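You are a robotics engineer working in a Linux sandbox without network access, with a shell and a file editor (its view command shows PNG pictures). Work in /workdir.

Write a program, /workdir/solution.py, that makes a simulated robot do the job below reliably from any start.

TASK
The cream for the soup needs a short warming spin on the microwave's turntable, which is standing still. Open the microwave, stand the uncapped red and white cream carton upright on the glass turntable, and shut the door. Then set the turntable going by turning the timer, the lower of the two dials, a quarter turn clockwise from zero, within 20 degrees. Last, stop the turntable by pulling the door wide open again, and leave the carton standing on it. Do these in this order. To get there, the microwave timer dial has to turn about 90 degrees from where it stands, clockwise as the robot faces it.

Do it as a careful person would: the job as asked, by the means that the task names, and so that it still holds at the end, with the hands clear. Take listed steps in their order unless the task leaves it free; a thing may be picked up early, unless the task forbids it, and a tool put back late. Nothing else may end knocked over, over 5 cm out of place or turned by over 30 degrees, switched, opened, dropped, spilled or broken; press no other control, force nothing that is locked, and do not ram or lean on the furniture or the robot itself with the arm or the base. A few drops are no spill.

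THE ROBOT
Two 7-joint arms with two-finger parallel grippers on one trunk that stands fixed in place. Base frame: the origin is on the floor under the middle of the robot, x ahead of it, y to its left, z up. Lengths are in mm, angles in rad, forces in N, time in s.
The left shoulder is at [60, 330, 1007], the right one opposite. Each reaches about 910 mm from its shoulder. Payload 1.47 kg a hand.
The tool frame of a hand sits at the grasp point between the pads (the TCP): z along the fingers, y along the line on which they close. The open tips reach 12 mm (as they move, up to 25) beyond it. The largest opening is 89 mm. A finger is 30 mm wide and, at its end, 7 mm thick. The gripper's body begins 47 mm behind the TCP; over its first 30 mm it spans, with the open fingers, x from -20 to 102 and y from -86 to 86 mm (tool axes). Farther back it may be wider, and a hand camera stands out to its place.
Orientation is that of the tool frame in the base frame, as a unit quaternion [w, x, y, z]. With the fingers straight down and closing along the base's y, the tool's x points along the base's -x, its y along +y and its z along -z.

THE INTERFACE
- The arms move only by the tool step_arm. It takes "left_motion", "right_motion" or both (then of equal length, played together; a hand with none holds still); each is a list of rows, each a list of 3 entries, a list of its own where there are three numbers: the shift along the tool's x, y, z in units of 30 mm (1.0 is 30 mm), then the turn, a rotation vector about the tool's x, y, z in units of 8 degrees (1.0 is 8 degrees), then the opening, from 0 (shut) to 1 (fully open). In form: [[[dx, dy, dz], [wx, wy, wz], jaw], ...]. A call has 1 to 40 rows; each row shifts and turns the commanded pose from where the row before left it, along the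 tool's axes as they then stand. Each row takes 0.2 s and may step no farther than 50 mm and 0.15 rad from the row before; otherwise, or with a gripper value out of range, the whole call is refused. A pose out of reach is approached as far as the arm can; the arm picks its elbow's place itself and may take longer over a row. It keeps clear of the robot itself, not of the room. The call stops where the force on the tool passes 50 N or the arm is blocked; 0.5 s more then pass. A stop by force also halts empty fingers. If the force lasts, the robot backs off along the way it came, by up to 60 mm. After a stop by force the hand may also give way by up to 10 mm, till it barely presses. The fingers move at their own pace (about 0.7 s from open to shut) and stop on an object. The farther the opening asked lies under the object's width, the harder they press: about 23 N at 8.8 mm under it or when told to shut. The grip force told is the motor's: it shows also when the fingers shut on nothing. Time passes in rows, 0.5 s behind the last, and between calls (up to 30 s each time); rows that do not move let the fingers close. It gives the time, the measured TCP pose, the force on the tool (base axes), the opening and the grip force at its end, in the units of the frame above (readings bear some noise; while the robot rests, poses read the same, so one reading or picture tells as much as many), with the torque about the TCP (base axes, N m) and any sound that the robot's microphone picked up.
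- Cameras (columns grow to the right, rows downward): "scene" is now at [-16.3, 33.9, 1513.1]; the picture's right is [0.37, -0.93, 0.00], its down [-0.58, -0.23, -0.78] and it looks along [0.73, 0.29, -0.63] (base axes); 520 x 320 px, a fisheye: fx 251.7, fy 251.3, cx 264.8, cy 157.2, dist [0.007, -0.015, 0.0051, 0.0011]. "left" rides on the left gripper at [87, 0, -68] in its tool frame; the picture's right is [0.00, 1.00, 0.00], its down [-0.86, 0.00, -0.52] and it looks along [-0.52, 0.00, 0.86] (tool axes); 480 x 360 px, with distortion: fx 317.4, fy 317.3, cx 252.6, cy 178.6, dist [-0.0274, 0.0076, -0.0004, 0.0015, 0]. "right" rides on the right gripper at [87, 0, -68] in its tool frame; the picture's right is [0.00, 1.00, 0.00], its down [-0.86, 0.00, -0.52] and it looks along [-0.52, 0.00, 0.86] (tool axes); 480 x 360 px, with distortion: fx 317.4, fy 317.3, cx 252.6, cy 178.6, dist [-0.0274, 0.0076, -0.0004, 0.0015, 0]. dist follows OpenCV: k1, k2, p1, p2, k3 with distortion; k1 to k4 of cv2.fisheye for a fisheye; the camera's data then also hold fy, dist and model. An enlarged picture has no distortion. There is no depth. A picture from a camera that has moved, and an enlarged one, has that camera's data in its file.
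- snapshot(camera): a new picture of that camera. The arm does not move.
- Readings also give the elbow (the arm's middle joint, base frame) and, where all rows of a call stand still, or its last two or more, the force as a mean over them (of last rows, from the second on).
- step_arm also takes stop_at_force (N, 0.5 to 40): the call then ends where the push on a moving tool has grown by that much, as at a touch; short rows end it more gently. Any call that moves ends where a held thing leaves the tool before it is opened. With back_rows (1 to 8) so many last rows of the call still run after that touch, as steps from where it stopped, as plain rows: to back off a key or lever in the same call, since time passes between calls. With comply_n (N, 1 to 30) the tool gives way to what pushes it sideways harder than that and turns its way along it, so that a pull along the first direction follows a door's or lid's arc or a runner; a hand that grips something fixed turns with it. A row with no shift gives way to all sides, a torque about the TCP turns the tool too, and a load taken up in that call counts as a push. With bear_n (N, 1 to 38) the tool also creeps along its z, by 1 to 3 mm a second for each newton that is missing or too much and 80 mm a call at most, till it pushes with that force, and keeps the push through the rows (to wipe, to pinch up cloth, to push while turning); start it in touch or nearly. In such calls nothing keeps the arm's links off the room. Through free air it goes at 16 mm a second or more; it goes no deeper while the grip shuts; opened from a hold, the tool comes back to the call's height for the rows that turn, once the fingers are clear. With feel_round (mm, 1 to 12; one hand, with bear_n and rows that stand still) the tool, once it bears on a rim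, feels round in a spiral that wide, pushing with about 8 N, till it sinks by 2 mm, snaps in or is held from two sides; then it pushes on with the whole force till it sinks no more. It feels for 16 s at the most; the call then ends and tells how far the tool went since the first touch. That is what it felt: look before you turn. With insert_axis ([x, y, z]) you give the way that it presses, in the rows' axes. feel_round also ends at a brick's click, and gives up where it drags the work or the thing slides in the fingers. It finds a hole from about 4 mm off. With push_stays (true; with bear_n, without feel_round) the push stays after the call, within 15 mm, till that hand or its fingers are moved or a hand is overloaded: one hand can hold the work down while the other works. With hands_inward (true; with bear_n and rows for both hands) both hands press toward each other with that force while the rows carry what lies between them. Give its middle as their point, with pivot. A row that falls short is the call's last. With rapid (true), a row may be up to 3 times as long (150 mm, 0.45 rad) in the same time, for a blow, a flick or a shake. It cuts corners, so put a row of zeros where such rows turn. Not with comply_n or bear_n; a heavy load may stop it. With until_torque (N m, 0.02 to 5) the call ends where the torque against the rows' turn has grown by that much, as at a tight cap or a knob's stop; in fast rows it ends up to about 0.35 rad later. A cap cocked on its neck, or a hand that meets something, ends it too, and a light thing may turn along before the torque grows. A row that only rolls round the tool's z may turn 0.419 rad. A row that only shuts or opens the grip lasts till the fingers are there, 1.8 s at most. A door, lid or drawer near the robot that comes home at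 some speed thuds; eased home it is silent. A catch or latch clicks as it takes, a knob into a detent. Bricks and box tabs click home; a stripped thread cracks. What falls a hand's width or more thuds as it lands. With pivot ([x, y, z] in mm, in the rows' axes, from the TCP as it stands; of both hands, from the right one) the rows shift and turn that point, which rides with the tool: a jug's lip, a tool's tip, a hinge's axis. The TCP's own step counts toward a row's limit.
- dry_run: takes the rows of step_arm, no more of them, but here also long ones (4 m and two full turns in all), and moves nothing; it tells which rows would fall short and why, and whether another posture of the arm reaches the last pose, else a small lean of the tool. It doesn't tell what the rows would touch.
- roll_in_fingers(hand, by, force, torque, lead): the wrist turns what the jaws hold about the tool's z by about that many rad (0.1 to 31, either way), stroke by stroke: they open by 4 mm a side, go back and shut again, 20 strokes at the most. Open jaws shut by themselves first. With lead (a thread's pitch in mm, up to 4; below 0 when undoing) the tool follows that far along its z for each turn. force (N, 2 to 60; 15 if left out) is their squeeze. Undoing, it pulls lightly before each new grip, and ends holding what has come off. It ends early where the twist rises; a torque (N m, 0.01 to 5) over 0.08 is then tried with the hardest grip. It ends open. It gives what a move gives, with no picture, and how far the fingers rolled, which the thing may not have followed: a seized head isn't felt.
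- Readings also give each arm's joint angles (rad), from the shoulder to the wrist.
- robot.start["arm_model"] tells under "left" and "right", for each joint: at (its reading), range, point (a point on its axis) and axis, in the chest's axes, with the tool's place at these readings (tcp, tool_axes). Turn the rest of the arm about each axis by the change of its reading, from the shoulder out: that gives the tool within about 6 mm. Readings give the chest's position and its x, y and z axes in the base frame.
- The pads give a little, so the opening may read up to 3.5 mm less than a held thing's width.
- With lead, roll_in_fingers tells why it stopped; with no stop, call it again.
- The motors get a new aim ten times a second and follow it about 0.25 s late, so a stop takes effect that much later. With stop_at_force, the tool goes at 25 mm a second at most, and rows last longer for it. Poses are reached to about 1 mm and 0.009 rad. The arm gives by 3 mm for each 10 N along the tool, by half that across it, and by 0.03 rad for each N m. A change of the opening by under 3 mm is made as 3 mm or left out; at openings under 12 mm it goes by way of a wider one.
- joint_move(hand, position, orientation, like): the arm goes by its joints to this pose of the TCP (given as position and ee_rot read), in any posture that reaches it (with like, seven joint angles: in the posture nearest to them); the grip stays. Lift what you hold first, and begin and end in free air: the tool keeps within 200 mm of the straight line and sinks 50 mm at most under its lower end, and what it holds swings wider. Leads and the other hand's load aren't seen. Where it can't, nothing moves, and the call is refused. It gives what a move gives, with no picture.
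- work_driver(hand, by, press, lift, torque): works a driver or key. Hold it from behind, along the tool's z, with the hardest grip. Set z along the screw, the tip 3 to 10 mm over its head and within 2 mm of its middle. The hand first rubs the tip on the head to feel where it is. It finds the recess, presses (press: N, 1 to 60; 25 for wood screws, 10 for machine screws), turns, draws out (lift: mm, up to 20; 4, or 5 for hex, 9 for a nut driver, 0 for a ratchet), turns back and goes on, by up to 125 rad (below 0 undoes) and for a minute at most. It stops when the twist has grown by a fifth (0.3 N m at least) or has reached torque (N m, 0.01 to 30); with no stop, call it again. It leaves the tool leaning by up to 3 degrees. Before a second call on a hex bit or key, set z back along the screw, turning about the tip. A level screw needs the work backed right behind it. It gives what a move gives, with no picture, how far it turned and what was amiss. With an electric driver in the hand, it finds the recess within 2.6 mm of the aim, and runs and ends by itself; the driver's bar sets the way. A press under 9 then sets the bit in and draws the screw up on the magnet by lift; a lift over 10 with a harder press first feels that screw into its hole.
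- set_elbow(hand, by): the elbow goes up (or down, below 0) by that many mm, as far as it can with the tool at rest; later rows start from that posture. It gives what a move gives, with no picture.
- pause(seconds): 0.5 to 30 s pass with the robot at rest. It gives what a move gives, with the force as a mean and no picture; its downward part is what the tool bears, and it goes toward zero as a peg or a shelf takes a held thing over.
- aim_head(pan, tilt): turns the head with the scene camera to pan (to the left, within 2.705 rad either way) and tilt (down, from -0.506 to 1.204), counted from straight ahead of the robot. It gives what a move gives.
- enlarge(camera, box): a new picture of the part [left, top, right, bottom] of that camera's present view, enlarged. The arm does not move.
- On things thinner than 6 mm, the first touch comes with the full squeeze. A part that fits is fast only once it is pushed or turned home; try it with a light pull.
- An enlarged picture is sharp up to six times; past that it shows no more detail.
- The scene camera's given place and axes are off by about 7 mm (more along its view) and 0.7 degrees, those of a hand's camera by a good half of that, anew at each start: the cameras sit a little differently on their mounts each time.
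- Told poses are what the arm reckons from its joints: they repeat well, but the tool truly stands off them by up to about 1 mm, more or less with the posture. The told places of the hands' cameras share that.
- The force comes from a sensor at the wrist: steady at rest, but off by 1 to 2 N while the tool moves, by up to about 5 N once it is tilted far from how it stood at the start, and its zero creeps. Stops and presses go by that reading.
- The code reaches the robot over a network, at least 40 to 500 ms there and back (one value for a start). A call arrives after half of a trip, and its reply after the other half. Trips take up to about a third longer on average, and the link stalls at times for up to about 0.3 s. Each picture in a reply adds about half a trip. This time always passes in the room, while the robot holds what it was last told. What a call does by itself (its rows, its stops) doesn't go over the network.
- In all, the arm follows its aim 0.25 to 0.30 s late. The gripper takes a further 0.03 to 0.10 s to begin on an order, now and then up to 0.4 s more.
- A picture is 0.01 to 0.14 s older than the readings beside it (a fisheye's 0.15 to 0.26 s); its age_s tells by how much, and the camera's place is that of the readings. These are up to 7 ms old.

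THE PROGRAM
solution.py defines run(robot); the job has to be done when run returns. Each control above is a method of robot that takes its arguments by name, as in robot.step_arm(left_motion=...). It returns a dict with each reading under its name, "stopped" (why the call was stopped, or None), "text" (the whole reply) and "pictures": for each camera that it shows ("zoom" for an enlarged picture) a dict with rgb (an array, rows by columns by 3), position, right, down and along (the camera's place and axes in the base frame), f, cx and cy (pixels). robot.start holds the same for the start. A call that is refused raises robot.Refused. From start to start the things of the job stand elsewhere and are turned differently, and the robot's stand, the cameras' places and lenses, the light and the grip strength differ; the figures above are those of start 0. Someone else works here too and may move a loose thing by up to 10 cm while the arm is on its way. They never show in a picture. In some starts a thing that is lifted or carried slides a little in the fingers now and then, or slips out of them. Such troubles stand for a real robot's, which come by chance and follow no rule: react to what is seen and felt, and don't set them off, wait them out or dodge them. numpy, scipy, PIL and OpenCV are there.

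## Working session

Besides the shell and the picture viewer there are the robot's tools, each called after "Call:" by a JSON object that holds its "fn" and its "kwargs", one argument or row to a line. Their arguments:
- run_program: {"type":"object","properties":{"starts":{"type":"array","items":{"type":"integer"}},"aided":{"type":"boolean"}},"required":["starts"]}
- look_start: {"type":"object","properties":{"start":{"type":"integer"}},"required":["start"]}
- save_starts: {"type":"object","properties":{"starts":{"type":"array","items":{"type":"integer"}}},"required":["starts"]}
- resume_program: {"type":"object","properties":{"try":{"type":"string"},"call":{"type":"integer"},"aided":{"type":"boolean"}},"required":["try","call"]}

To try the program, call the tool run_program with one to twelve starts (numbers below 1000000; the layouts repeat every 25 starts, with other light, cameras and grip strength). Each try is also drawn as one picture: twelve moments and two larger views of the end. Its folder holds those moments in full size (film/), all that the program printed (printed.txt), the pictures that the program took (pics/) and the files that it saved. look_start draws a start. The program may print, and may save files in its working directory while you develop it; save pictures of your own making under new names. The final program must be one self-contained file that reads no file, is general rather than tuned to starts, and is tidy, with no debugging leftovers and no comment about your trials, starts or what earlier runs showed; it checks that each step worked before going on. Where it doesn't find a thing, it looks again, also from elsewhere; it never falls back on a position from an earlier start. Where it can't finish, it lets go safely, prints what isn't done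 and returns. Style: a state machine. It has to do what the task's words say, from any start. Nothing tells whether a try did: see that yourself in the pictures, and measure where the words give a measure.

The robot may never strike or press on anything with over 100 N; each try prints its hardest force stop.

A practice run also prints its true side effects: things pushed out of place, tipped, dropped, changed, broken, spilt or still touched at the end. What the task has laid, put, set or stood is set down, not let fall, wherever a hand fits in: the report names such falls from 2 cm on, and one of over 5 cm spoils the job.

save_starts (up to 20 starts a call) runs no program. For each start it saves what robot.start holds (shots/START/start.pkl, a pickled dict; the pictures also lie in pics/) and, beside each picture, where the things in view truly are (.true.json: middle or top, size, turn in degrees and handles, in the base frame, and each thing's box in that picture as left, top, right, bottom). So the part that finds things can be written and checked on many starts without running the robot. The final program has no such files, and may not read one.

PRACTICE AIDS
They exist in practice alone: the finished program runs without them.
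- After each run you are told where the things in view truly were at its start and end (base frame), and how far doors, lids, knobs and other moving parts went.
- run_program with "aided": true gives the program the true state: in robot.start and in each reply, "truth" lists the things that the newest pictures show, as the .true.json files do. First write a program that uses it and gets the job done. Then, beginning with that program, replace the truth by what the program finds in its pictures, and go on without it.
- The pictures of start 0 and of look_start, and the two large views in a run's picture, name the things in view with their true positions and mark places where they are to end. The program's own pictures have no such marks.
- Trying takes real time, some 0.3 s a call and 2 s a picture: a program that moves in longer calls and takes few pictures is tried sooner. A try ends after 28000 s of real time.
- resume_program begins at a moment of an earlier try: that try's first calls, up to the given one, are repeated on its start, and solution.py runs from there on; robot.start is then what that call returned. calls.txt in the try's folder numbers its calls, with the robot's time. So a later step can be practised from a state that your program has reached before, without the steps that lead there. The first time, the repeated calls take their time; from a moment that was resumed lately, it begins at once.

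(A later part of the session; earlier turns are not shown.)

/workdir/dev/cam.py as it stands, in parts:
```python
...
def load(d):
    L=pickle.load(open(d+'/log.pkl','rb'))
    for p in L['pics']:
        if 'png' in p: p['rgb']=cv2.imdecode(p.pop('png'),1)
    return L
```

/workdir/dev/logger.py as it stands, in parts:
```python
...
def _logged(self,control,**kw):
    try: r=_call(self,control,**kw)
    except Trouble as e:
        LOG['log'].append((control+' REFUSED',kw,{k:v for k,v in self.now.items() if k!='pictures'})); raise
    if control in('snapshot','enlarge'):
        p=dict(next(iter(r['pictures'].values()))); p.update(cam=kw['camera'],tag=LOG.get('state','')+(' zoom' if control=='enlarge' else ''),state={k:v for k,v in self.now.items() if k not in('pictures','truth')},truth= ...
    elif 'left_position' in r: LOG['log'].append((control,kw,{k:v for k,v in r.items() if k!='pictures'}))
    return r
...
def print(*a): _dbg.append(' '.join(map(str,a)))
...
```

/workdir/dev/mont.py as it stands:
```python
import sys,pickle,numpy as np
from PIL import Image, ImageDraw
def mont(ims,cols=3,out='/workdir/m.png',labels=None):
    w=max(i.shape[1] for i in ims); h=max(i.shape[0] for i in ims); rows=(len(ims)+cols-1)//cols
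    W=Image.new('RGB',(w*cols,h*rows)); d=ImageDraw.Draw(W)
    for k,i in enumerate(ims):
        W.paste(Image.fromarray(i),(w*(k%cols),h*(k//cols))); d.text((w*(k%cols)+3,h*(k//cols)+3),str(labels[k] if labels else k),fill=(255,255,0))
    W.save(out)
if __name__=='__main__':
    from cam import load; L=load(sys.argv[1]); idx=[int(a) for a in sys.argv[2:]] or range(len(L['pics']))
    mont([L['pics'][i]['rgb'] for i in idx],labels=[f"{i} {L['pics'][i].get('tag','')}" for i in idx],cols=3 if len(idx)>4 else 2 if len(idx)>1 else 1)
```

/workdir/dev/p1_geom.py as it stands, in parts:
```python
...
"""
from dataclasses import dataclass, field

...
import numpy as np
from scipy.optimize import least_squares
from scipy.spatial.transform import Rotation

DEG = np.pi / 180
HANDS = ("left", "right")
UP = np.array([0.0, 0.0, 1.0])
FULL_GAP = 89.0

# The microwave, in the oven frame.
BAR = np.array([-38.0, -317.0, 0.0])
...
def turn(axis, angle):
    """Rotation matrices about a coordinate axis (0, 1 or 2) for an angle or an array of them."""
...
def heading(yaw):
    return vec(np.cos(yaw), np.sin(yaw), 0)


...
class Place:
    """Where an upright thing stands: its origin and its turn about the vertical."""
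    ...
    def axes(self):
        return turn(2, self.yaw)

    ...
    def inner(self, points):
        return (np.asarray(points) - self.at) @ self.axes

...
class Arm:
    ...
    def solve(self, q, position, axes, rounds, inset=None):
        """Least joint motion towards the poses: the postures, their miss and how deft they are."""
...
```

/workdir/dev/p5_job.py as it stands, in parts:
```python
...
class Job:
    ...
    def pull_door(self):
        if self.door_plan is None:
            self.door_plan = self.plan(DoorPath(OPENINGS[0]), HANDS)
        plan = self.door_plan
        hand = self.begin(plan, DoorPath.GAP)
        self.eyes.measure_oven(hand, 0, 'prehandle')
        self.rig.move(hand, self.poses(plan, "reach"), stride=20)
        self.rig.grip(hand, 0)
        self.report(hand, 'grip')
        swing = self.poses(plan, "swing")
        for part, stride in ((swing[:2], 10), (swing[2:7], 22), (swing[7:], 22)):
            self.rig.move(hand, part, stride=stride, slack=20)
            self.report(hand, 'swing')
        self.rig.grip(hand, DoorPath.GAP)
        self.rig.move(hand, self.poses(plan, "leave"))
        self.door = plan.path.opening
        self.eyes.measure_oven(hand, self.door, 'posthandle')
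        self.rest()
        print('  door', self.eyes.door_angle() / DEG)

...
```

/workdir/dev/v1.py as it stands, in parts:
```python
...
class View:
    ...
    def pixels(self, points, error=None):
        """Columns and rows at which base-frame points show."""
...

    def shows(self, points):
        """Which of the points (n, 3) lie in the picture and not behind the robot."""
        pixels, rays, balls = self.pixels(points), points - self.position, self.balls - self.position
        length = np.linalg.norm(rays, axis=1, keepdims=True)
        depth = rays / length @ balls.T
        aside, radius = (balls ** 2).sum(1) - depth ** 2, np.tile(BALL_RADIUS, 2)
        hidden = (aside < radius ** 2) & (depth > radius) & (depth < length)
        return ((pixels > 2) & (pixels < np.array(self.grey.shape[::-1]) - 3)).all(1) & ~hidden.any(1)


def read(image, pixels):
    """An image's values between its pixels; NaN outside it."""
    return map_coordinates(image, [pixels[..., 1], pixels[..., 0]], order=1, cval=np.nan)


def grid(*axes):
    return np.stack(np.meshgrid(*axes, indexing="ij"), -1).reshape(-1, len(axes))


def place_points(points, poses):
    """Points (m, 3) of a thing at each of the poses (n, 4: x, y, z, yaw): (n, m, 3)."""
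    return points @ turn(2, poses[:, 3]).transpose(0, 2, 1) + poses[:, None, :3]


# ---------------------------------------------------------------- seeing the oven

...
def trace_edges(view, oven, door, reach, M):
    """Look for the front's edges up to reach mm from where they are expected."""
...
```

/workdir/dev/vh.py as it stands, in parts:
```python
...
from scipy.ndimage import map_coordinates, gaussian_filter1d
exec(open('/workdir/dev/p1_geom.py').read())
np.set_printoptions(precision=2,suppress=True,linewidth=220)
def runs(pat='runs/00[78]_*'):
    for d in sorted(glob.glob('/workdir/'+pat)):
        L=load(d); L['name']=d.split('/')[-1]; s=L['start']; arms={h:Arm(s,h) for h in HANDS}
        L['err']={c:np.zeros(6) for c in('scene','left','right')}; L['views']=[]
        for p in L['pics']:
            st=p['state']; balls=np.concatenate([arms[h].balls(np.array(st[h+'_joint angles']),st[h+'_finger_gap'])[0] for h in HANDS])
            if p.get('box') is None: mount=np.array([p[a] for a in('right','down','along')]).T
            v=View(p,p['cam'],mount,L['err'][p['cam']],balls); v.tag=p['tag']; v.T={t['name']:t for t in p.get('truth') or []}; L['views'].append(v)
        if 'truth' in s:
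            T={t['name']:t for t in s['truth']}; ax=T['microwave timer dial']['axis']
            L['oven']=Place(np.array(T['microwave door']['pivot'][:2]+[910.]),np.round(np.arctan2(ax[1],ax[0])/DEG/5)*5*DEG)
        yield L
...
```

View /workdir/m.png

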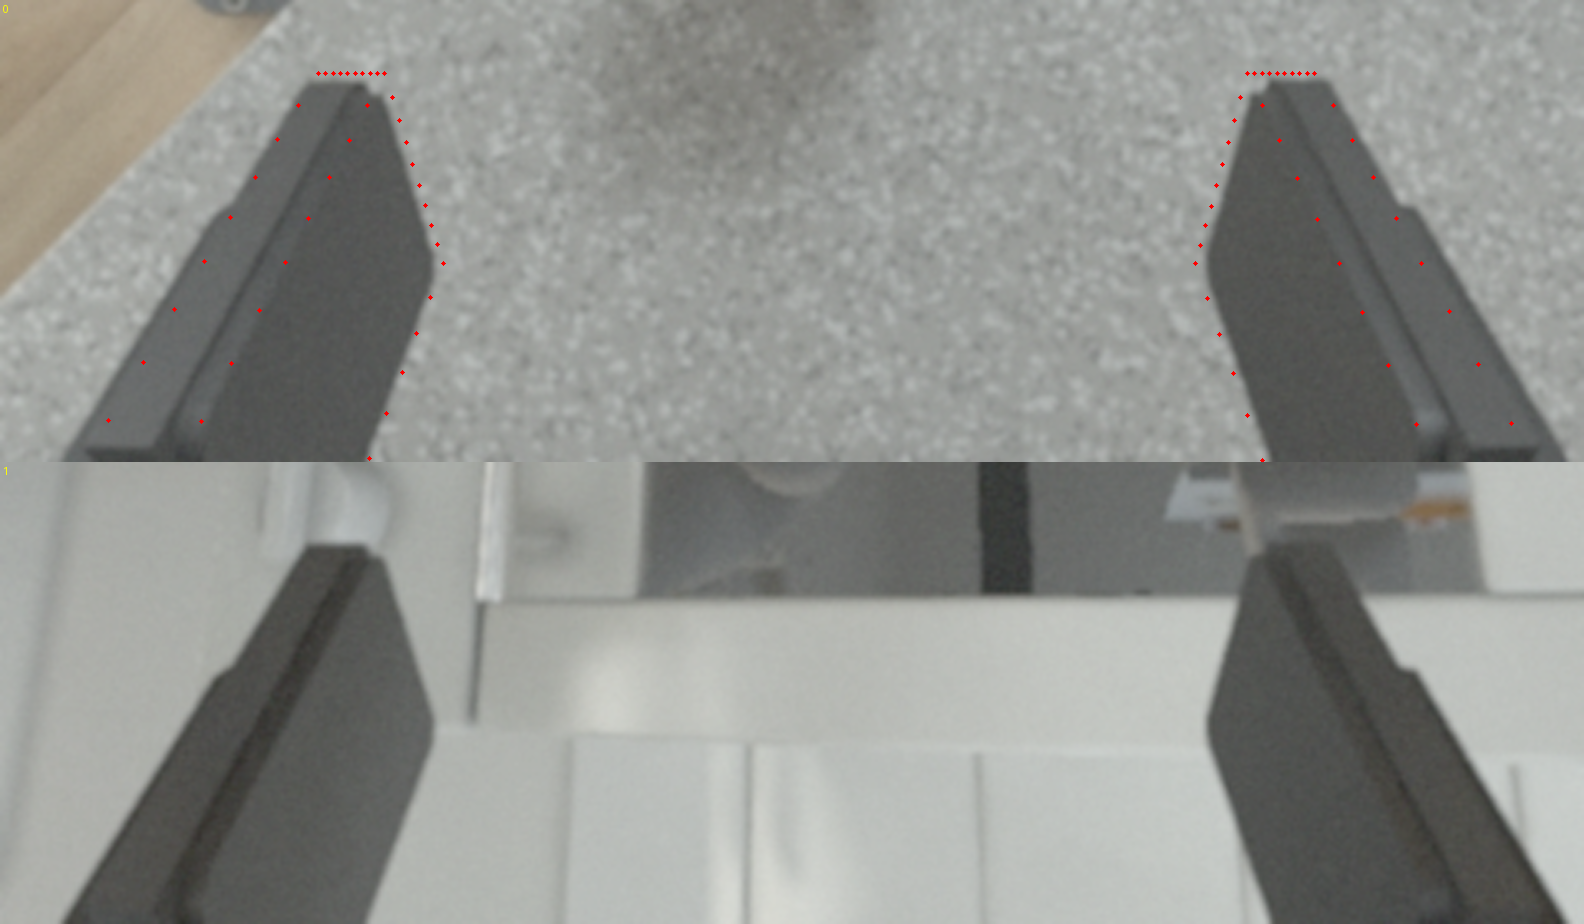

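```bash
cd /workdir; cat > t.py <<'E'
exec(open('dev/vh.py').read()); exec(open('dev/v1.py').read())
R=list(runs())
SIG={'scene':np.r_[5,5,7,[.4*DEG]*3],'left':np.r_[2.5,2.5,5,[.25*DEG]*3]}; SIG['right']=SIG['left']
M=dict(wl=-43.2,wr=-288.3,wb=61.4,wt=224.5,gap=-344.5,foot=14.1,foot2=14.5,recess=.3,gapx=.7,dx=0.,px=0.,pz=11.,pf=-14.,fz=11.5,fo=52.,fo2=54.,py=44.5)
keys=[k for k in M if k!='py']
def fingers(M):
    out=[]
    for s in(-1,1):
        for a,b,br,n in (((10,M['py'],M['pz']),(-11,M['py'],M['pz']),(0,0,1),8),((M['pf'],M['py'],7),(M['pf'],M['py'],-22),(-1,0,0),8),((15,47.5,M['fz']),(15,50.5,M['fz']),(0,0,1),3),((15,M['fo'],9),(15,M['fo'],-3),(0,1,0),5),((15,M['fo2'],-12),(15,M['fo2'],-28),(0,1,0),5)):
            for p in np.linspace(a,b,n): out.append((p*[1,s,1],np.multiply(br,[1,s,1]),np.subtract(b,a)*[1,s,1]/np.linalg.norm(np.subtract(b,a))))
    return map(np.array,zip(*out))
_ep=edge_points
class Tool:
    def __init__(s,v):
        st=v.picture['state']; w,x,y,z=st[v.camera+'_ee_rot']; s.R=Rotation.from_quat([x,y,z,w]).as_matrix(); s.P=np.array(st[v.camera+'_position'])
    def outer(s,p): return p@s.R.T+s.P
def edge_points(v,frame,door,M):
    if isinstance(frame,Tool):
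        p,b,a=fingers(M); v.balls=v.balls*0-5000
        return np.array(['finger']*len(p)),p,b,a,np.ones(len(p),bool)
    n,p,b,a,u=_ep(v,frame,door,M); p[:,0]+=np.where(n=='panel',M['px'],M['dx']); return n,p,b,a,u
import copy
for L in R:
    L['use']=[(v,L['oven']) for v in L['views'] if v.tag in('oven zoom','view','prehandle','shut','predial')]
    for h in HANDS:
        vs=[v for v in L['views'] if v.camera==h and v.tag in('shift0','view','load0','left') and v.picture['state'][h+'_finger_gap']>88]
        L['use']+=[(copy.copy(v),Tool(v)) for v in vs[:2]]
for it,reach in enumerate((25,10,5,3,3,3,3)):
    H=np.zeros((len(keys),)*2); g=np.zeros(len(keys)); allr=[]; al=[]
    for L in R:
        E=[(v,f,trace_edges(v,f,0,reach/(3 if isinstance(f,Tool) else 1),M)) for v,f in L['use']]
        def res(x,M=M,raw=False):
            out=[]
            for v,f,e in E:
                i=['scene','left','right'].index(v.camera)
                P=edge_points(v,f,0,M)[1] if M is not MM else e['points']
                r=((v.pixels(f.outer(P),x[6*i:6*i+6]*SIG[v.camera])-e['pixels'])*e['normal']).sum(1)
                out.append(r[e['found']] if not raw else (v,f,e,r))
            return out if raw else np.concatenate(out)
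        MM=M
        x=np.concatenate([L['err'][c]/SIG[c] for c in('scene','left','right')])
        for k in range(6):
            r=res(x); w=1/(1+(r/(reach/6))**2)/1.0
            J=np.array([(res(x+1e-4*d)-r)/1e-4 for d in np.eye(18)]).T
            A=J.T@(w[:,None]*J)+np.eye(18); x=x-np.linalg.solve(A,J.T@(w*r)+x)
        for i,c in enumerate(('scene','left','right')): L['err'][c][:]=x[6*i:6*i+6]*SIG[c]
        r=res(x); K=np.array([(res(x,{**M,k:M[k]+.01})-r)/.01 for k in keys]).T
        B=J.T@(w[:,None]*K); H+=K.T@(w[:,None]*K)-B.T@np.linalg.solve(A,B); g+=K.T@(w*r); allr.append(r)
        if it==6:
            print(L['name'],*[np.r_[L['err'][c][:3],L['err'][c][3:]/DEG] for c in('scene','left','right')])
            print('    ',[('F' if isinstance(f,Tool) else v.tag[:4],v.camera[0],int(e['found'].sum()),round(float(np.median(np.abs(rr[e['found']]))),2)) for v,f,e,rr in res(x,raw=True)])
    if it>=1:
        d=-np.linalg.solve(H+1e-2*np.eye(len(keys)),g); M={**M,**{k:M[k]+dd for k,dd in zip(keys,d)}}
    print(it,np.median(np.abs(np.concatenate(allr))),{k:round(float(v),2) for k,v in M.items()})
print(np.sqrt(np.diag(np.linalg.inv(H))))
for cs in(('scene',),HANDS):
    a=np.array([np.r_[L['err'][c][:3],L['err'][c][3:]/DEG] for L in R for c in cs if L['err'][c].any()]); print(a.mean(0),a.std(0))
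pickle.dump({L['name']:L['err'] for L in R},open('dev/errs.pkl','wb'))
E
time python3 t.py
```

```text
0 0.30599497675842424 {'wl': -43.2, 'wr': -288.3, 'wb': 61.4, 'wt': 224.5, 'gap': -344.5, 'foot': 14.1, 'foot2': 14.5, 'recess': 0.3, 'gapx': 0.7, 'dx': 0.0, 'px': 0.0, 'pz': 11.0, 'pf': -14.0, 'fz': 11.5, 'fo': 52.0, 'fo2': 54.0, 'py': 44.5}
1 0.2657666178451993 {'wl': -42.96, 'wr': -288.13, 'wb': 61.35, 'wt': 224.38, 'gap': -344.33, 'foot': 13.89, 'foot2': 14.52, 'recess': 0.16, 'gapx': 0.76, 'dx': 1.11, 'px': 1.0, 'pz': 11.39, 'pf': -14.52, 'fz': 11.35, 'fo': 52.01, 'fo2': 53.42, 'py': 44.5}
2 0.22053795297520354 {'wl': -42.96, 'wr': -288.12, 'wb': 61.39, 'wt': 224.45, 'gap': -344.31, 'foot': 13.96, 'foot2': 14.56, 'recess': 0.15, 'gapx': 0.73, 'dx': 1.21, 'px': 1.15, 'pz': 11.4, 'pf': -14.63, 'fz': 11.23, 'fo': 51.99, 'fo2': 53.27, 'py': 44.5}
3 0.19454257595923125 {'wl': -43.1, 'wr': -288.15, 'wb': 61.37, 'wt': 224.42, 'gap': -344.33, 'foot': 13.98, 'foot2': 14.58, 'recess': 0.15, 'gapx': 0.77, 'dx': 1.27, 'px': 1.23, 'pz': 11.52, 'pf': -14.72, 'fz': 11.25, 'fo': 51.96, 'fo2': 53.18, 'py': 44.5}
4 0.18834053840915616 {'wl': -43.17, 'wr': -288.17, 'wb': 61.35, 'wt': 224.39, 'gap': -344.34, 'foot': 13.99, 'foot2': 14.58, 'recess': 0.16, 'gapx': 0.8, 'dx': 1.28, 'px': 1.23, 'pz': 11.56, 'pf': -14.74, 'fz': 11.26, 'fo': 51.96, 'fo2': 53.15, 'py': 44.5}
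5 0.18213581248804211 {'wl': -43.18, 'wr': -288.17, 'wb': 61.34, 'wt': 224.38, 'gap': -344.35, 'foot': 13.98, 'foot2': 14.57, 'recess': 0.17, 'gapx': 0.81, 'dx': 1.27, 'px': 1.23, 'pz': 11.56, 'pf': -14.73, 'fz': 11.26, 'fo': 51.97, 'fo2': 53.15, 'py': 44.5}
007_start0 [ 4.19 -0.29 -6.35  0.4   0.56  0.44] [-6.    3.58 -1.47 -0.18  0.92  0.44] [ 0.18  1.41 -0.87 -0.13  0.26  0.22]
     [('oven', 's', 104, 0.09), ('view', 'r', 90, 0.13), ('view', 'r', 83, 0.15), ('preh', 'l', 47, 0.29), ('shut', 'l', 46, 0.31), ('pred', 'r', 14, 0.09), ('preh', 'l', 46, 0.25), ('F', 'l', 38, 0.37), ('F', 'l', 38, 0.55), ('F', 'r', 49, 0.2), ('F', 'r', 50, 0.55)]
008_start11 [-2.16 -0.78  4.57 -0.18  0.16  0.25] [0. 0. 0. 0. 0. 0.] [ 1.65 -1.24 -0.67 -0.08  0.06  0.18]
     [('oven', 's', 104, 0.08), ('view', 'r', 81, 0.16), ('view', 'r', 92, 0.2), ('preh', 'r', 39, 0.19), ('shut', 'r', 40, 0.24), ('pred', 'r', 27, 0.5), ('preh', 'r', 38, 0.21), ('F', 'r', 47, 0.21), ('F', 'r', 47, 0.23)]
008_start12 [-4.99  2.46 -3.32 -0.48 -0.66  0.24] [-3.79 -4.01 -5.28  0.19  0.45  0.2 ] [ 1.76  0.65  9.48  0.1  -0.06 -0.06]
     [('oven', 's', 104, 0.08), ('view', 'r', 81, 0.23), ('view', 'r', 93, 0.15), ('preh', 'l', 51, 0.11), ('shut', 'l', 51, 0.12), ('pred', 'r', 25, 0.43), ('preh', 'l', 51, 0.18), ('F', 'l', 46, 0.28), ('F', 'l', 25, 1.55), ('F', 'r', 39, 0.39), ('F', 'r', 39, 0.85)]
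008_start13 [-5.64  7.48 -3.36  0.04 -0.05  0.6 ] [-0.32 -3.73 -0.43 -0.29  0.37 -0.1 ] [-2.43 -2.27 -4.59  0.12 -0.33 -0.02]
     [('oven', 's', 104, 0.15), ('view', 'r', 92, 0.3), ('view', 'r', 83, 0.29), ('preh', 'l', 47, 0.42), ('shut', 'l', 47, 0.35), ('pred', 'r', 16, 0.14), ('preh', 'l', 46, 0.39), ('F', 'l', 43, 0.27), ('F', 'l', 40, 0.37), ('F', 'r', 46, 0.45), ('F', 'r', 45, 0.16)]
008_start14 [-0.62  0.7   4.76 -0.06  0.07  0.16] [ 2.17  2.54 -3.23  0.35 -0.25 -0.38] [ 1.99 -1.97 -6.53  0.   -0.16  0.17]
     [('oven', 's', 97, 0.07), ('view', 'r', 81, 0.13), ('view', 'r', 92, 0.12), ('preh', 'l', 41, 0.17), ('shut', 'l', 42, 0.26), ('pred', 'r', 13, 1.02), ('preh', 'l', 40, 0.3), ('F', 'l', 49, 0.41), ('F', 'l', 46, 0.14), ('F', 'r', 49, 0.24), ('F', 'r', 29, 1.27)]
008_start2 [ 5.52 -4.79  5.4   0.31  0.57  0.31] [ 3.27  1.35 -8.07  0.64 -0.1  -0.36] [-0.92 -0.24  4.5   0.18 -0.09  0.22]
     [('oven', 's', 104, 0.09), ('view', 'r', 92, 0.12), ('view', 'r', 88, 0.2), ('preh', 'l', 48, 0.12), ('shut', 'l', 46, 0.15), ('pred', 'r', 14, 0.14), ('preh', 'l', 46, 0.11), ('F', 'l', 30, 0.55), ('F', 'l', 52, 0.21), ('F', 'r', 41, 0.35), ('F', 'r', 41, 0.29)]
008_start20 [-0.28  6.51  1.34 -0.42  0.1   0.08] [0. 0. 0. 0. 0. 0.] [ 2.91  2.76 -9.13 -0.09  0.53 -0.14]
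     [('oven', 's', 104, 0.07), ('view', 'r', 81, 0.08), ('view', 'r', 90, 0.17), ('preh', 'r', 39, 0.16), ('shut', 'r', 40, 0.25), ('pred', 'r', 21, 0.26), ('preh', 'r', 40, 0.27), ('F', 'r', 54, 0.26), ('F', 'r', 54, 0.24)]
008_start3 [ 7.35  5.76 -3.03  0.05  0.53  0.18] [-0.1   3.99  0.96 -0.21  0.16 -0.43] [-0.31 -1.27 -5.18 -0.14  0.07 -0.06]
     [('oven', 's', 104, 0.08), ('view', 'r', 91, 0.15), ('view', 'r', 84, 0.14), ('preh', 'l', 43, 0.18), ('shut', 'l', 45, 0.16), ('pred', 'r', 15, 0.85), ('preh', 'l', 44, 0.28), ('F', 'l', 47, 0.26), ('F', 'l', 47, 0.35), ('F', 'r', 50, 0.22), ('F', 'r', 51, 1.55)]
008_start9 [  1.15   1.46 -13.96   0.33  -0.22  -0.26] [ 0.72 -1.33 -1.87 -0.09 -0.32  0.15] [ 2.14  0.18 -8.26 -0.24  0.25 -0.11]
     [('oven', 's', 104, 0.11), ('view', 'r', 90, 0.29), ('view', 'r', 82, 0.21), ('preh', 'l', 46, 0.11), ('shut', 'l', 47, 0.11), ('pred', 'r', 17, 1.59), ('preh', 'l', 46, 0.14), ('F', 'l', 44, 0.1), ('F', 'l', 33, 1.54), ('F', 'r', 52, 0.38), ('F', 'r', 54, 0.5)]
6 0.18009226505515144 {'wl': -43.2, 'wr': -288.18, 'wb': 61.34, 'wt': 224.37, 'gap': -344.36, 'foot': 13.98, 'foot2': 14.57, 'recess': 0.17, 'gapx': 0.81, 'dx': 1.27, 'px': 1.23, 'pz': 11.56, 'pf': -14.73, 'fz': 11.26, 'fo': 51.97, 'fo2': 53.14, 'py': 44.5}
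[0.24 0.07 0.19 0.15 0.07 0.21 0.18 0.14 0.29 0.2  0.24 0.22 0.18 0.2  0.12 0.13]
[ 0.5   2.06 -1.55 -0.    0.12  0.22] [4.25 3.74 5.96 0.3  0.38 0.22]
[ 0.18  0.03 -2.54  0.01  0.11 -0.01] [2.44 2.39 4.75 0.24 0.33 0.24]
real	0m10.946s
user	0m10.515s
sys	0m0.628s
```

```bash
cd /workdir; cat > t.py <<'E'
exec(open('dev/vh.py').read())
ims=[]
for i in range(25):
    s=pickle.load(open(f'shots/{i}/start.pkl','rb'))
    for h in HANDS:
        p=s['pictures'][h]; w,x,y,z=s[h+'_ee_rot']; R=Rotation.from_quat([x,y,z,w]).as_matrix()
        if i<4 : print(i,h,(p['position']-np.array(s[h+'_position']))@R,np.array(p['along'])@R,p['f'],p['cx'],p['cy'],s[h+'_finger_gap'],type(p['position']))
        ims.append(cv2.resize(p['rgb'][180:],None,fx=.6,fy=.6,interpolation=cv2.INTER_AREA))
mont(ims,5)
E
python3 t.py
```

```text
0 left [ 87.73   0.51 -67.22] [-0.52 -0.    0.86] 317.4 252.6 178.6 88.9 <class 'numpy.ndarray'>
0 right [ 86.9  -0.3 -67.1] [-0.52 -0.    0.86] 317.4 252.6 178.6 88.9 <class 'numpy.ndarray'>
1 left [ 87.7   -0.37 -67.1 ] [-0.52 -0.    0.86] 317.4 252.6 178.6 88.9 <class 'numpy.ndarray'>
1 right [ 86.6   -0.63 -67.1 ] [-0.52  0.    0.86] 317.4 252.6 178.6 88.9 <class 'numpy.ndarray'>
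2 left [ 86.4   0.9 -67.2] [-0.52 -0.    0.86] 317.4 252.6 178.6 88.8 <class 'numpy.ndarray'>
2 right [ 86.6   0.3 -67.3] [-0.52 -0.    0.86] 317.4 252.6 178.6 88.8 <class 'numpy.ndarray'>
3 left [ 85.87   0.33 -67.07] [-0.52 -0.    0.86] 317.4 252.6 178.6 88.7 <class 'numpy.ndarray'>
3 right [ 86.4   0.7 -67.6] [-0.52 -0.    0.86] 317.4 252.6 178.6 88.7 <class 'numpy.ndarray'>
```

View /workdir/m.png

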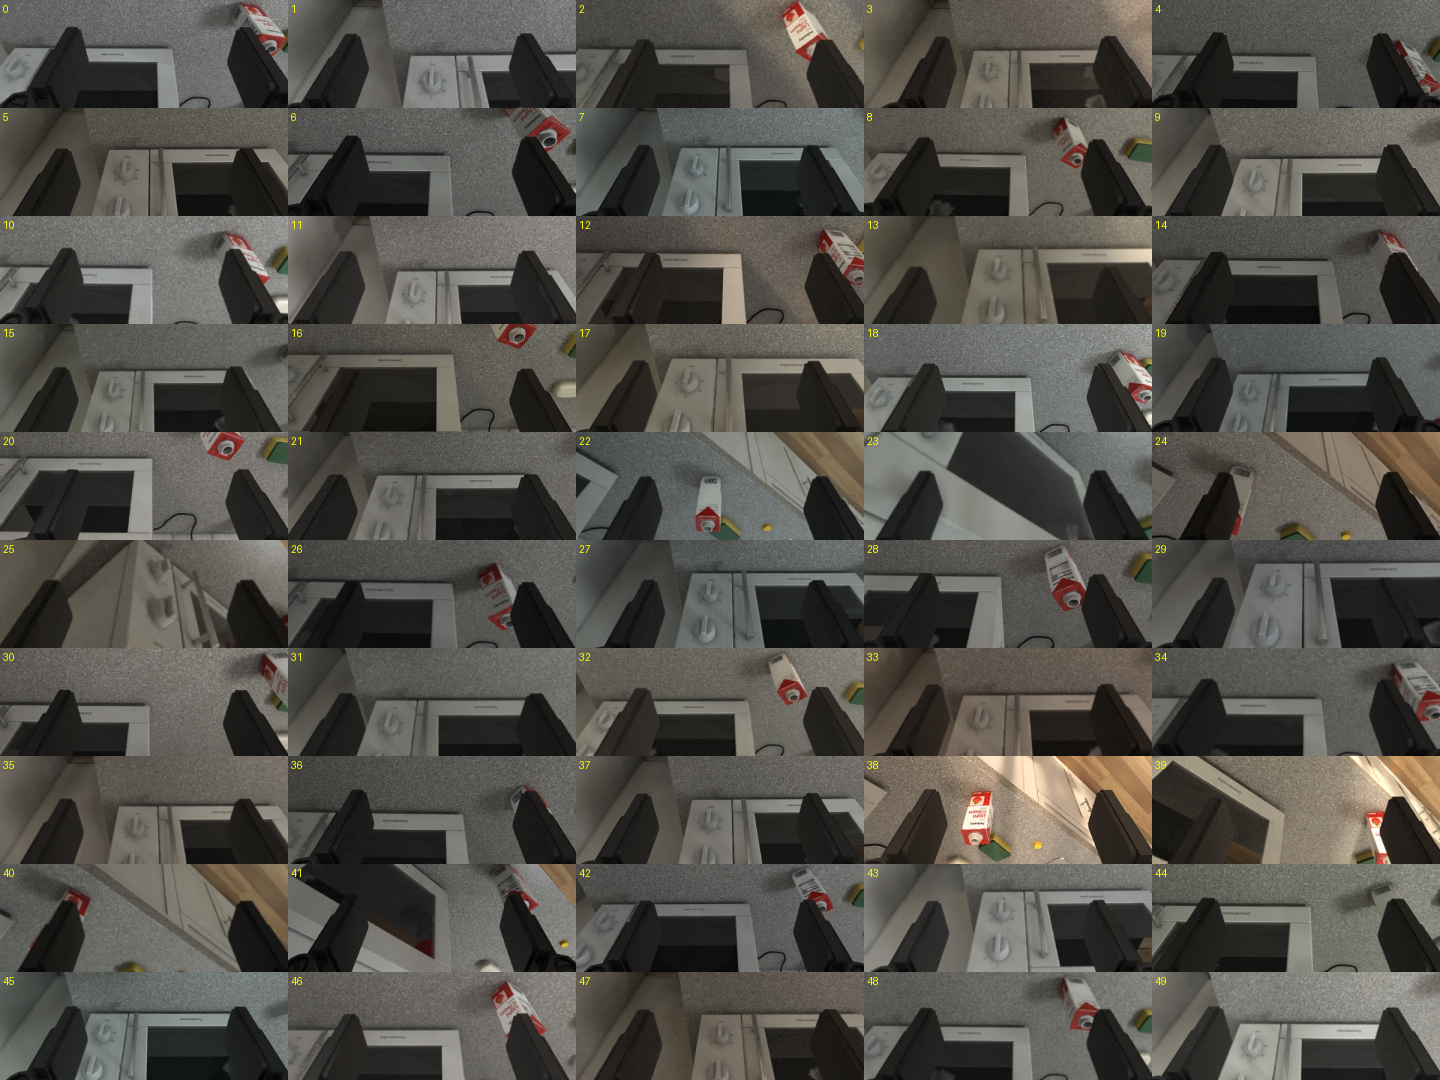

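```bash
cd /workdir; python3 - <<'E'
s=open('dev/v1.py').read()
head=s[:s.index('# ---------------------------------------------------------------- seeing the oven')]
body='''# ---------------------------------------------------------------- edges

@dataclass
class Edges:
    """Points on straight edges, the way along each edge, and the way to its bright side."""
    points: np.ndarray
    along: np.ndarray
    bright: np.ndarray
    groove: bool = False

    @classmethod
    def of(cls, *lines, groove=False):
        """From lines (start, end, way to the bright side, number of points)."""
        rows = [(point, np.subtract(end, start) / np.linalg.norm(np.subtract(end, start)), bright)
                for start, end, bright, count in lines for point in np.linspace(start, end, count)]
        return cls(*np.array(rows, float).transpose(1, 0, 2), groove)

    def moved(self, axes, shift=0.0):
        return Edges(self.points @ axes.T + shift, self.along @ axes.T, self.bright @ axes.T, self.groove)


WINDOW = Edges.of(((1, -43, 70), (1, -43, 216), (0, 1, 0), 14), ((1, -288, 70), (1, -288, 216), (0, -1, 0), 14),
                  ((1, -52, 61.4), (1, -280, 61.4), (0, 0, -1), 18), ((1, -52, 224.4), (1, -280, 224.4), (0, 0, 1), 18))
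FOOT = Edges.of(((1, -15, 14), (1, -330, 14), (0, 0, 1), 14), ((1, -355, 14.5), (1, -445, 14.5), (0, 0, 1), 8))
DOOR_GAP = Edges.of(((2, -344.4, 26), (2, -344.4, 256), (0, 1, 0), 18), groove=True)
FRONT = WINDOW, FOOT, DOOR_GAP
# The outline of the open fingers as the hand's camera sees it, in the tool frame.
FINGERS = Edges.of(*(line for s in (-1, 1) for line in (
    ((10, 44.5 * s, 11.5), (-11, 44.5 * s, 11.5), (0, 0, 1), 8),
    ((-14.7, 44.5 * s, 7), (-14.7, 44.5 * s, -22), (-1, 0, 0), 8),
    ((15, 47.5 * s, 11.3), (15, 50.5 * s, 11.3), (0, 0, 1), 3),
    ((15, 52 * s, 9), (15, 52 * s, -3), (0, s, 0), 5),
    ((15, 53.1 * s, -12), (15, 53.1 * s, -28), (0, s, 0), 5))))


@dataclass
class Trace:
    """Where a view shows some edges. The points are in the oven frame or, for fingers, the base frame."""
    view: View
    points: np.ndarray
    pixels: np.ndarray
    across: np.ndarray
    sought: int
    on_oven: bool

    def misses(self, oven, error=None):
        """How far each edge is seen from where it is expected, in mm."""
        points = oven.outer(self.points) if self.on_oven else self.points
        return ((self.view.pixels(points, error) - self.pixels) * self.across).sum(1)


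def trace(view, edges, oven, reach):
    """Look for edges up to reach mm from where they are expected; without an oven they are the fingers'."""
    placed = edges if oven is None else edges.moved(oven.axes, oven.at)
    sought = view.shows(placed.points + 4 * placed.bright, oven is not None)
    sought &= view.shows(placed.points - 4 * placed.bright, oven is not None)
    at, beside, ahead = (view.pixels((placed.points + way)[sought]) for way in (0, placed.bright, placed.along))
    along = (ahead - at) / np.linalg.norm(ahead - at, axis=1, keepdims=True)
    normal = along[:, ::-1] * [1, -1]
    scale = ((beside - at) * normal).sum(1, keepdims=True)
    normal, scale = normal * np.sign(scale), np.maximum(np.abs(scale), 0.1)
    limit = scale * reach + 1
    steps = np.arange(-2 * int(limit.max(initial=1)) - 8, 2 * int(limit.max(initial=1)) + 9) / 2
    lines = at[:, None] + steps[:, None] * normal[:, None]
    profile = np.mean([read(view.grey, lines + side * along[:, None]) for side in range(-2, 3)], 0)
    profile = gaussian_filter1d(profile, 1.5, axis=1)
    near, far = ([np.roll(profile, shift, 1) for shift in (-width, width)] for width in (2, 6))
    contrast = np.minimum(*far) - profile if edges.groove else near[0] - near[1]
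    strength = np.where(np.abs(steps) <= limit, np.nan_to_num(contrast / (np.maximum(*far) + 10)), 0)
    best = 1 + np.argmax((strength * (1 - 0.3 * (steps / limit) ** 2))[:, 1:-1], 1)
    before, peak, after = (strength[np.arange(len(best)), best + i] for i in (-1, 0, 1))
    offset = steps[best] + np.clip(0.25 * (after - before) / (2 * peak - before - after + 1e-6), -0.5, 0.5)
    found = (peak > 0.08) & (before > 0) & (after > 0)
    return Trace(view, edges.points[sought][found], (at + offset[:, None] * normal)[found], (normal / scale)[found],
                 int(sought.sum()), oven is not None)


# How far the cameras may sit off their told places.
MOUNT_PLAY = {"scene": np.array([4, 4, 7, 0.4 * DEG, 0.4 * DEG, 0.4 * DEG]),
              **{hand: np.array([2.5, 2.5, 5, 0.25 * DEG, 0.25 * DEG, 0.25 * DEG]) for hand in HANDS}}
W_OVEN, W_FING = 2.0, 0.6


def adjust(traces, oven, errors, tolerance):
    """The oven's place and the cameras' errors that explain the traces best."""
    cameras = list(errors)
    usual = np.r_[oven.at[:2], WORKTOP, oven.yaw, np.zeros(6 * len(cameras))]
    play = np.r_[100, 100, 15, 0.3, np.concatenate([MOUNT_PLAY[camera] for camera in cameras])]
    trust = np.concatenate([np.full(len(t.points), 1 / W_OVEN if t.on_oven else 1 / W_FING) for t in traces])

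    def unpack(x):
        values = usual + play * x
        return Place(values[:3], values[3]), dict(zip(cameras, values[4:].reshape(-1, 6)))

    def misses(x):
        place, guess = unpack(x)
        return trust * np.concatenate([t.misses(place, guess[t.view.camera]) for t in traces])

    x = (np.r_[oven.at, oven.yaw, np.concatenate(list(errors.values()))] - usual) / play
    for _ in range(5):
        miss = misses(x)
        slope = np.array([(misses(x + step) - miss) / 1e-4 for step in 1e-4 * np.eye(len(x))])
        weighted = slope / (1 + (miss / tolerance) ** 2)
        x -= np.linalg.solve(weighted @ slope.T + np.eye(len(x)), weighted @ miss + x)
    return unpack(x)


def oven_guesses(view, count=4):
    """The likeliest places of an oven on the worktop that faces the robot: a dark window in a light frame."""
    inside, outside = (WINDOW.points[2::4] + side * WINDOW.bright[2::4] for side in (-17, 17))
    middle = WINDOW.points.mean(0) * [1, 1, 0]
    places = grid(np.arange(300, 1000, 16.0), np.arange(-800, 800, 16.0), [WORKTOP])
    level, found = np.log(cv2.GaussianBlur(view.grey, (0, 0), 1) + 10), []
    for yaw in np.arange(-75, 76, 7.5) * DEG:
        poses = np.c_[places - turn(2, yaw) @ middle, np.full(len(places), yaw)]
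        poses = poses[(poses[:, :3] - view.position) @ heading(yaw) > 200]
        dark, light = (read(level, view.pixels(place_points(points, poses))) for points in (inside, outside))
        contrast = np.nan_to_num(np.clip(light - dark, -0.5, 0.8))
        found.append(np.c_[poses, contrast.mean(1) - 0.5 * np.nan_to_num(light.std(1), nan=1)])
    found, guesses = np.concatenate(found), []
    for _ in range(count):
        best = found[found[:, 4].argmax()]
        guesses.append(Place(best[:3], best[3]))
        found = found[np.linalg.norm(found[:, :2] - best[:2], axis=1) > 80]
    return guesses
'''
head=head.replace('''    def shows(self, points):
        """Which of the points (n, 3) lie in the picture and not behind the robot."""''','''    def shows(self, points, mind_robot=True):
        """Which of the points (n, 3) lie in the picture, and not behind the robot."""''').replace("hidden = (aside < radius ** 2) & (depth > radius) & (depth < length)","hidden = mind_robot & (aside < radius ** 2) & (depth > radius) & (depth < length)")
open('dev/v1.py','w').write(head+body)
s=open('dev/p1_geom.py').read()
s=s.replace("from dataclasses import dataclass, field","from dataclasses import dataclass").replace("from scipy.optimize import least_squares\n","from scipy.ndimage import gaussian_filter1d, map_coordinates\n").replace("FULL_GAP = 89.0\n","FULL_GAP = 89.0\nWORKTOP = 910.0     # the usual height of a worktop, where the search for the oven begins\n")
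open('dev/p1_geom.py','w').write(s)
E
cat > t.py <<'E'
exec(open('dev/vh.py').read()); exec(open('dev/v1.py').read())
def fit(view,oven,errors,kept,reaches):
    for reach in reaches:
        new=[trace(view,e,oven,reach) for e in FRONT]
        oven,er=adjust(kept+new,oven,errors,reach/8)
        for c in er: errors[c][:]=er[c]
    good=sum((np.abs(t.misses(oven))<2).sum() for t in new); return oven,new,good,sum(t.sought for t in new)
def dif(o,t): return np.r_[t.inner(o.outer([0,-320,0]))-[0,-320,0],(o.yaw-t.yaw)/DEG]
def tool(L,v):
    st=L['pics'][0]['state']
    a=31.3*DEG; C=np.array([[0,1,0],[-np.cos(a),0,-np.sin(a)],[-np.sin(a),0,np.cos(a)]]).T
    R=v.axes@C.T; return R,v.picture['position']-R@[86.7,0,-67.3]
for L in runs():
    t=time.time(); V=L['views']; er=L['err']; G=oven_guesses(V[0]); t1=time.time()-t
    print(L['name'],'%.1fs'%t1,[dif(g,L['oven']) for g in G[:2]])
    out=[]
    for g in G:
        er['scene'][:]=0; o,new,good,n=fit(V[0],g,er,[],(30,12,6)); out.append((o,good,n))
    print('   survey',[(dif(o,L['oven']).round(0),int(g),n) for o,g,n in out])
    o=max(out,key=lambda x:x[1])[0]; er['scene'][:]=0
    o,kept,good,n=fit(V[2],o,er,[],(25,10,4)); print('   zoom',dif(o,L['oven']),good,n)
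    for h in HANDS:
        for v in [v for v in V if v.camera==h and v.tag in('shift0','load0','view') and v.picture['state'][h+'_finger_gap']>88.4][:1]:
            for reach in(8,3,1.5):
                new=[trace(v,FINGERS.moved(*tool(L,v)),None,reach)]; o,e=adjust(kept+new,o,er,reach/3)
                for c in er: er[c][:]=e[c]
            kept+=new
    for v in V:
        if v.tag in('view','prehandle','shut','predial'):
            o,new,good,n=fit(v,o,er,kept,(25,10,4) if v is V[5] else (10,4)); kept+=new; print('   %9s'%v.tag,v.camera,dif(o,L['oven']),good,n)
    print('   %.1fs'%(time.time()-t))
E
python3 t.py
```

```text
007_start0 0.2s [array([-1.  , 19.78,  0.  ,  0.  ]), array([42.09, 15.14,  0.  , 22.5 ])]
   survey [(array([ 8., 14., -6.,  1.]), 99, 104), (array([ 8., 14., -6.,  1.]), 99, 104), (array([ 99., 842., -16.,  73.]), 12, 95), (array([ 8., 14., -6.,  1.]), 99, 104)]
   zoom [ 5.35 12.85 -3.98  0.82] 104 104
        view right [ 0.49 -0.27 -0.87  0.17] 90 90
        view right [-0.36 -0.51 -0.87  0.1 ] 83 94
   prehandle left [ 0.02  0.69 -0.56  0.24] 48 50
        shut left [ 0.13  1.3  -0.36  0.26] 47 49
     predial right [ 0.34  1.01 -0.33  0.26] 14 14
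   prehandle left [ 0.38  1.26 -0.27  0.26] 47 50
   1.4s
008_start11 0.2s [array([20.55,  5.75,  0.  ,  7.5 ]), array([-16.84,  10.07,   0.  , -15.  ])]
   survey [(array([-1., -0.,  1.,  0.]), 97, 104), (array([-1.,  0.,  1.,  0.]), 97, 104), (array([ 20., 798.,  30.,  69.]), 18, 104), (array([-78., 662.,  10.,  -1.]), 25, 104)]
   zoom [-1.51 -0.85  2.02  0.47] 104 104
        view right [ 0.44  0.15 -0.43  0.26] 81 94
        view right [ 0.36  0.35 -0.33  0.21] 92 92
   prehandle right [ 0.14  0.14 -0.35  0.15] 38 40
        shut right [ 0.1  -0.02 -0.24  0.13] 40 40
     predial right [ 0.26 -0.13 -0.39  0.14] 27 27
   prehandle right [ 0.19 -0.2  -0.31  0.12] 30 39
   1.3s
008_start12 0.2s [array([23.04,  0.32,  0.  ,  0.  ]), array([77.66, -2.15,  0.  , 30.  ])]
   survey [(array([ 7., -3.,  1., -1.]), 102, 104), (array([32., -1., 20., 27.]), 26, 104), (array([ 7., -3.,  1., -1.]), 103, 104), (array([ 23., -67.,   3.,  -1.]), 60, 104)]
   zoom [ 8.71 -9.89  1.18 -0.18] 104 104
        view right [ 1.21 -0.34 -0.02 -0.03] 80 95
        view right [ 0.68  0.07  0.18 -0.01] 93 93
   prehandle left [-0.15  0.03 -0.8  -0.01] 50 51
        shut left [-0.13  0.09 -0.82  0.02] 51 52
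     predial right [-0.04  0.03 -0.63  0.05] 25 25
   prehandle left [-0.03  0.03 -0.65  0.05] 50 51
   1.4s
008_start13 0.1s [array([37.14, -7.03,  0.  ,  7.5 ]), array([ -6.88,  13.29,   0.  , -15.  ])]
   survey [(array([12., -3.,  4.,  1.]), 93, 104), (array([12., -3.,  4.,  1.]), 93, 104), (array([ 55., 785.,  21.,  68.]), 11, 99), (array([359., 423.,   5.,  51.]), 20, 104)]
   zoom [12.15 -4.06  4.81  0.74] 104 104
        view right [1.11 0.53 0.14 0.37] 92 92
        view right [1.26 1.25 0.19 0.43] 82 94
   prehandle left [0.91 1.34 0.49 0.23] 48 50
        shut left [1.01 1.32 0.7  0.22] 48 50
     predial right [1.11 1.16 0.58 0.21] 15 15
   prehandle left [1.05 1.21 0.59 0.21] 47 50
   1.4s
008_start14 0.2s [array([17.  , -4.22,  0.  ,  0.  ]), array([-25.94,   7.9 ,   0.  , -22.5 ])]
   survey [(array([1., 1., 3., 0.]), 89, 104), (array([1., 1., 3., 0.]), 89, 104), (array([332., 425.,  14.,  47.]), 19, 104), (array([-79., 643.,  16.,   0.]), 31, 104)]
   zoom [-1.84  0.29  3.28  0.28] 97 104
        view right [ 0.83  0.09 -0.12  0.24] 81 94
        view right [ 0.67  0.04 -0.17  0.19] 92 92
   prehandle left [ 0.23 -0.79 -0.14 -0.04] 42 45
        shut left [ 0.32 -0.9  -0.05 -0.04] 42 46
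     predial right [ 0.26 -0.8   0.03 -0.03] 13 13
   prehandle left [ 0.24 -0.87 -0.02 -0.03] 41 45
   1.4s
008_start2 0.2s [array([-1.  , 21.78,  0.  ,  0.  ]), array([42.09, 17.14,  0.  , 22.5 ])]
   survey [(array([-8., 16., -4.,  0.]), 97, 104), (array([-7., 16., -4.,  0.]), 96, 104), (array([-46., 726.,  18.,  35.]), 20, 99), (array([109., 345.,  19.,  -7.]), 21, 104)]
   zoom [-7.52 11.5  -1.84  0.67] 104 104
        view right [ 0.3   0.46 -0.49  0.34] 92 92
        view right [-0.19  0.1  -0.75  0.27] 86 94
   prehandle left [-0.93  0.2  -0.75  0.  ] 48 51
        shut left [-0.83  0.26 -0.59  0.  ] 47 51
     predial right [-0.63  0.1  -0.3   0.01] 15 15
   prehandle left [-0.56  0.16 -0.23  0.01] 47 51
   1.4s
008_start20 0.1s [array([43.18,  5.75,  0.  ,  7.5 ]), array([-24.59,  28.  ,   0.  , -22.5 ])]
   survey [(array([ 2.,  7.,  6., -0.]), 99, 104), (array([ 2.,  7.,  6., -0.]), 98, 104), (array([-52., 685.,   1.,  -0.]), 18, 104), (array([ 75., 849., -13.,  50.]), 7, 104)]
   zoom [6.2  1.24 6.63 0.19] 104 104
        view right [-0.3  -1.46 -0.18 -0.18] 81 93
        view right [ 0.04 -1.4  -0.2  -0.16] 90 90
   prehandle right [ 0.11 -1.11 -0.28 -0.12] 40 41
        shut right [ 0.13 -1.12 -0.29 -0.12] 41 41
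     predial right [ 0.16 -1.1  -0.24 -0.11] 21 22
   prehandle right [ 0.16 -1.09 -0.2  -0.11] 34 41
   1.2s
008_start3 0.1s [array([17.  , 21.78,  0.  ,  0.  ]), array([60.09, 17.14,  0.  , 22.5 ])]
   survey [(array([ 7., 16.,  1.,  0.]), 102, 104), (array([ 7., 16.,  1.,  0.]), 102, 104), (array([129., 889., -17.,  80.]), 11, 97), (array([ 7., 16.,  1.,  0.]), 102, 104)]
   zoom [ 7.01 14.47  2.75  0.44] 104 104
        view right [ 0.09 -0.2  -1.11 -0.03] 92 92
        view right [ 0.33  0.23 -0.8  -0.01] 83 94
   prehandle left [ 0.45  0.44 -0.42 -0.11] 43 46
        shut left [ 0.51  0.37 -0.31 -0.13] 43 48
     predial right [ 0.49  0.43 -0.23 -0.13] 15 15
   prehandle left [ 0.57  0.42 -0.22 -0.12] 41 46
   1.3s
008_start9 0.1s [array([19.14, -5.03,  0.  ,  7.5 ]), array([-24.88,  15.29,   0.  , -15.  ])]
   survey [(array([15., -1., -7., -0.]), 93, 104), (array([15., -1., -7., -0.]), 93, 104), (array([ 31., 803.,  19.,  65.]), 12, 101), (array([327., 411.,   8.,  50.]), 23, 104)]
   zoom [10.98 -1.62 -6.79 -0.55] 104 104
        view right [-1.72  0.09 -1.78 -0.47] 92 92
        view right [-2.92 -0.84 -1.57 -0.62] 82 94
   prehandle left [ 0.8  -0.06 -0.4   0.01] 47 51
        shut left [ 1.   -0.08 -0.28  0.06] 46 50
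     predial right [ 0.7   0.13 -0.71  0.05] 16 16
   prehandle left [ 0.82  0.08 -0.69  0.07] 45 51
   1.3s
```

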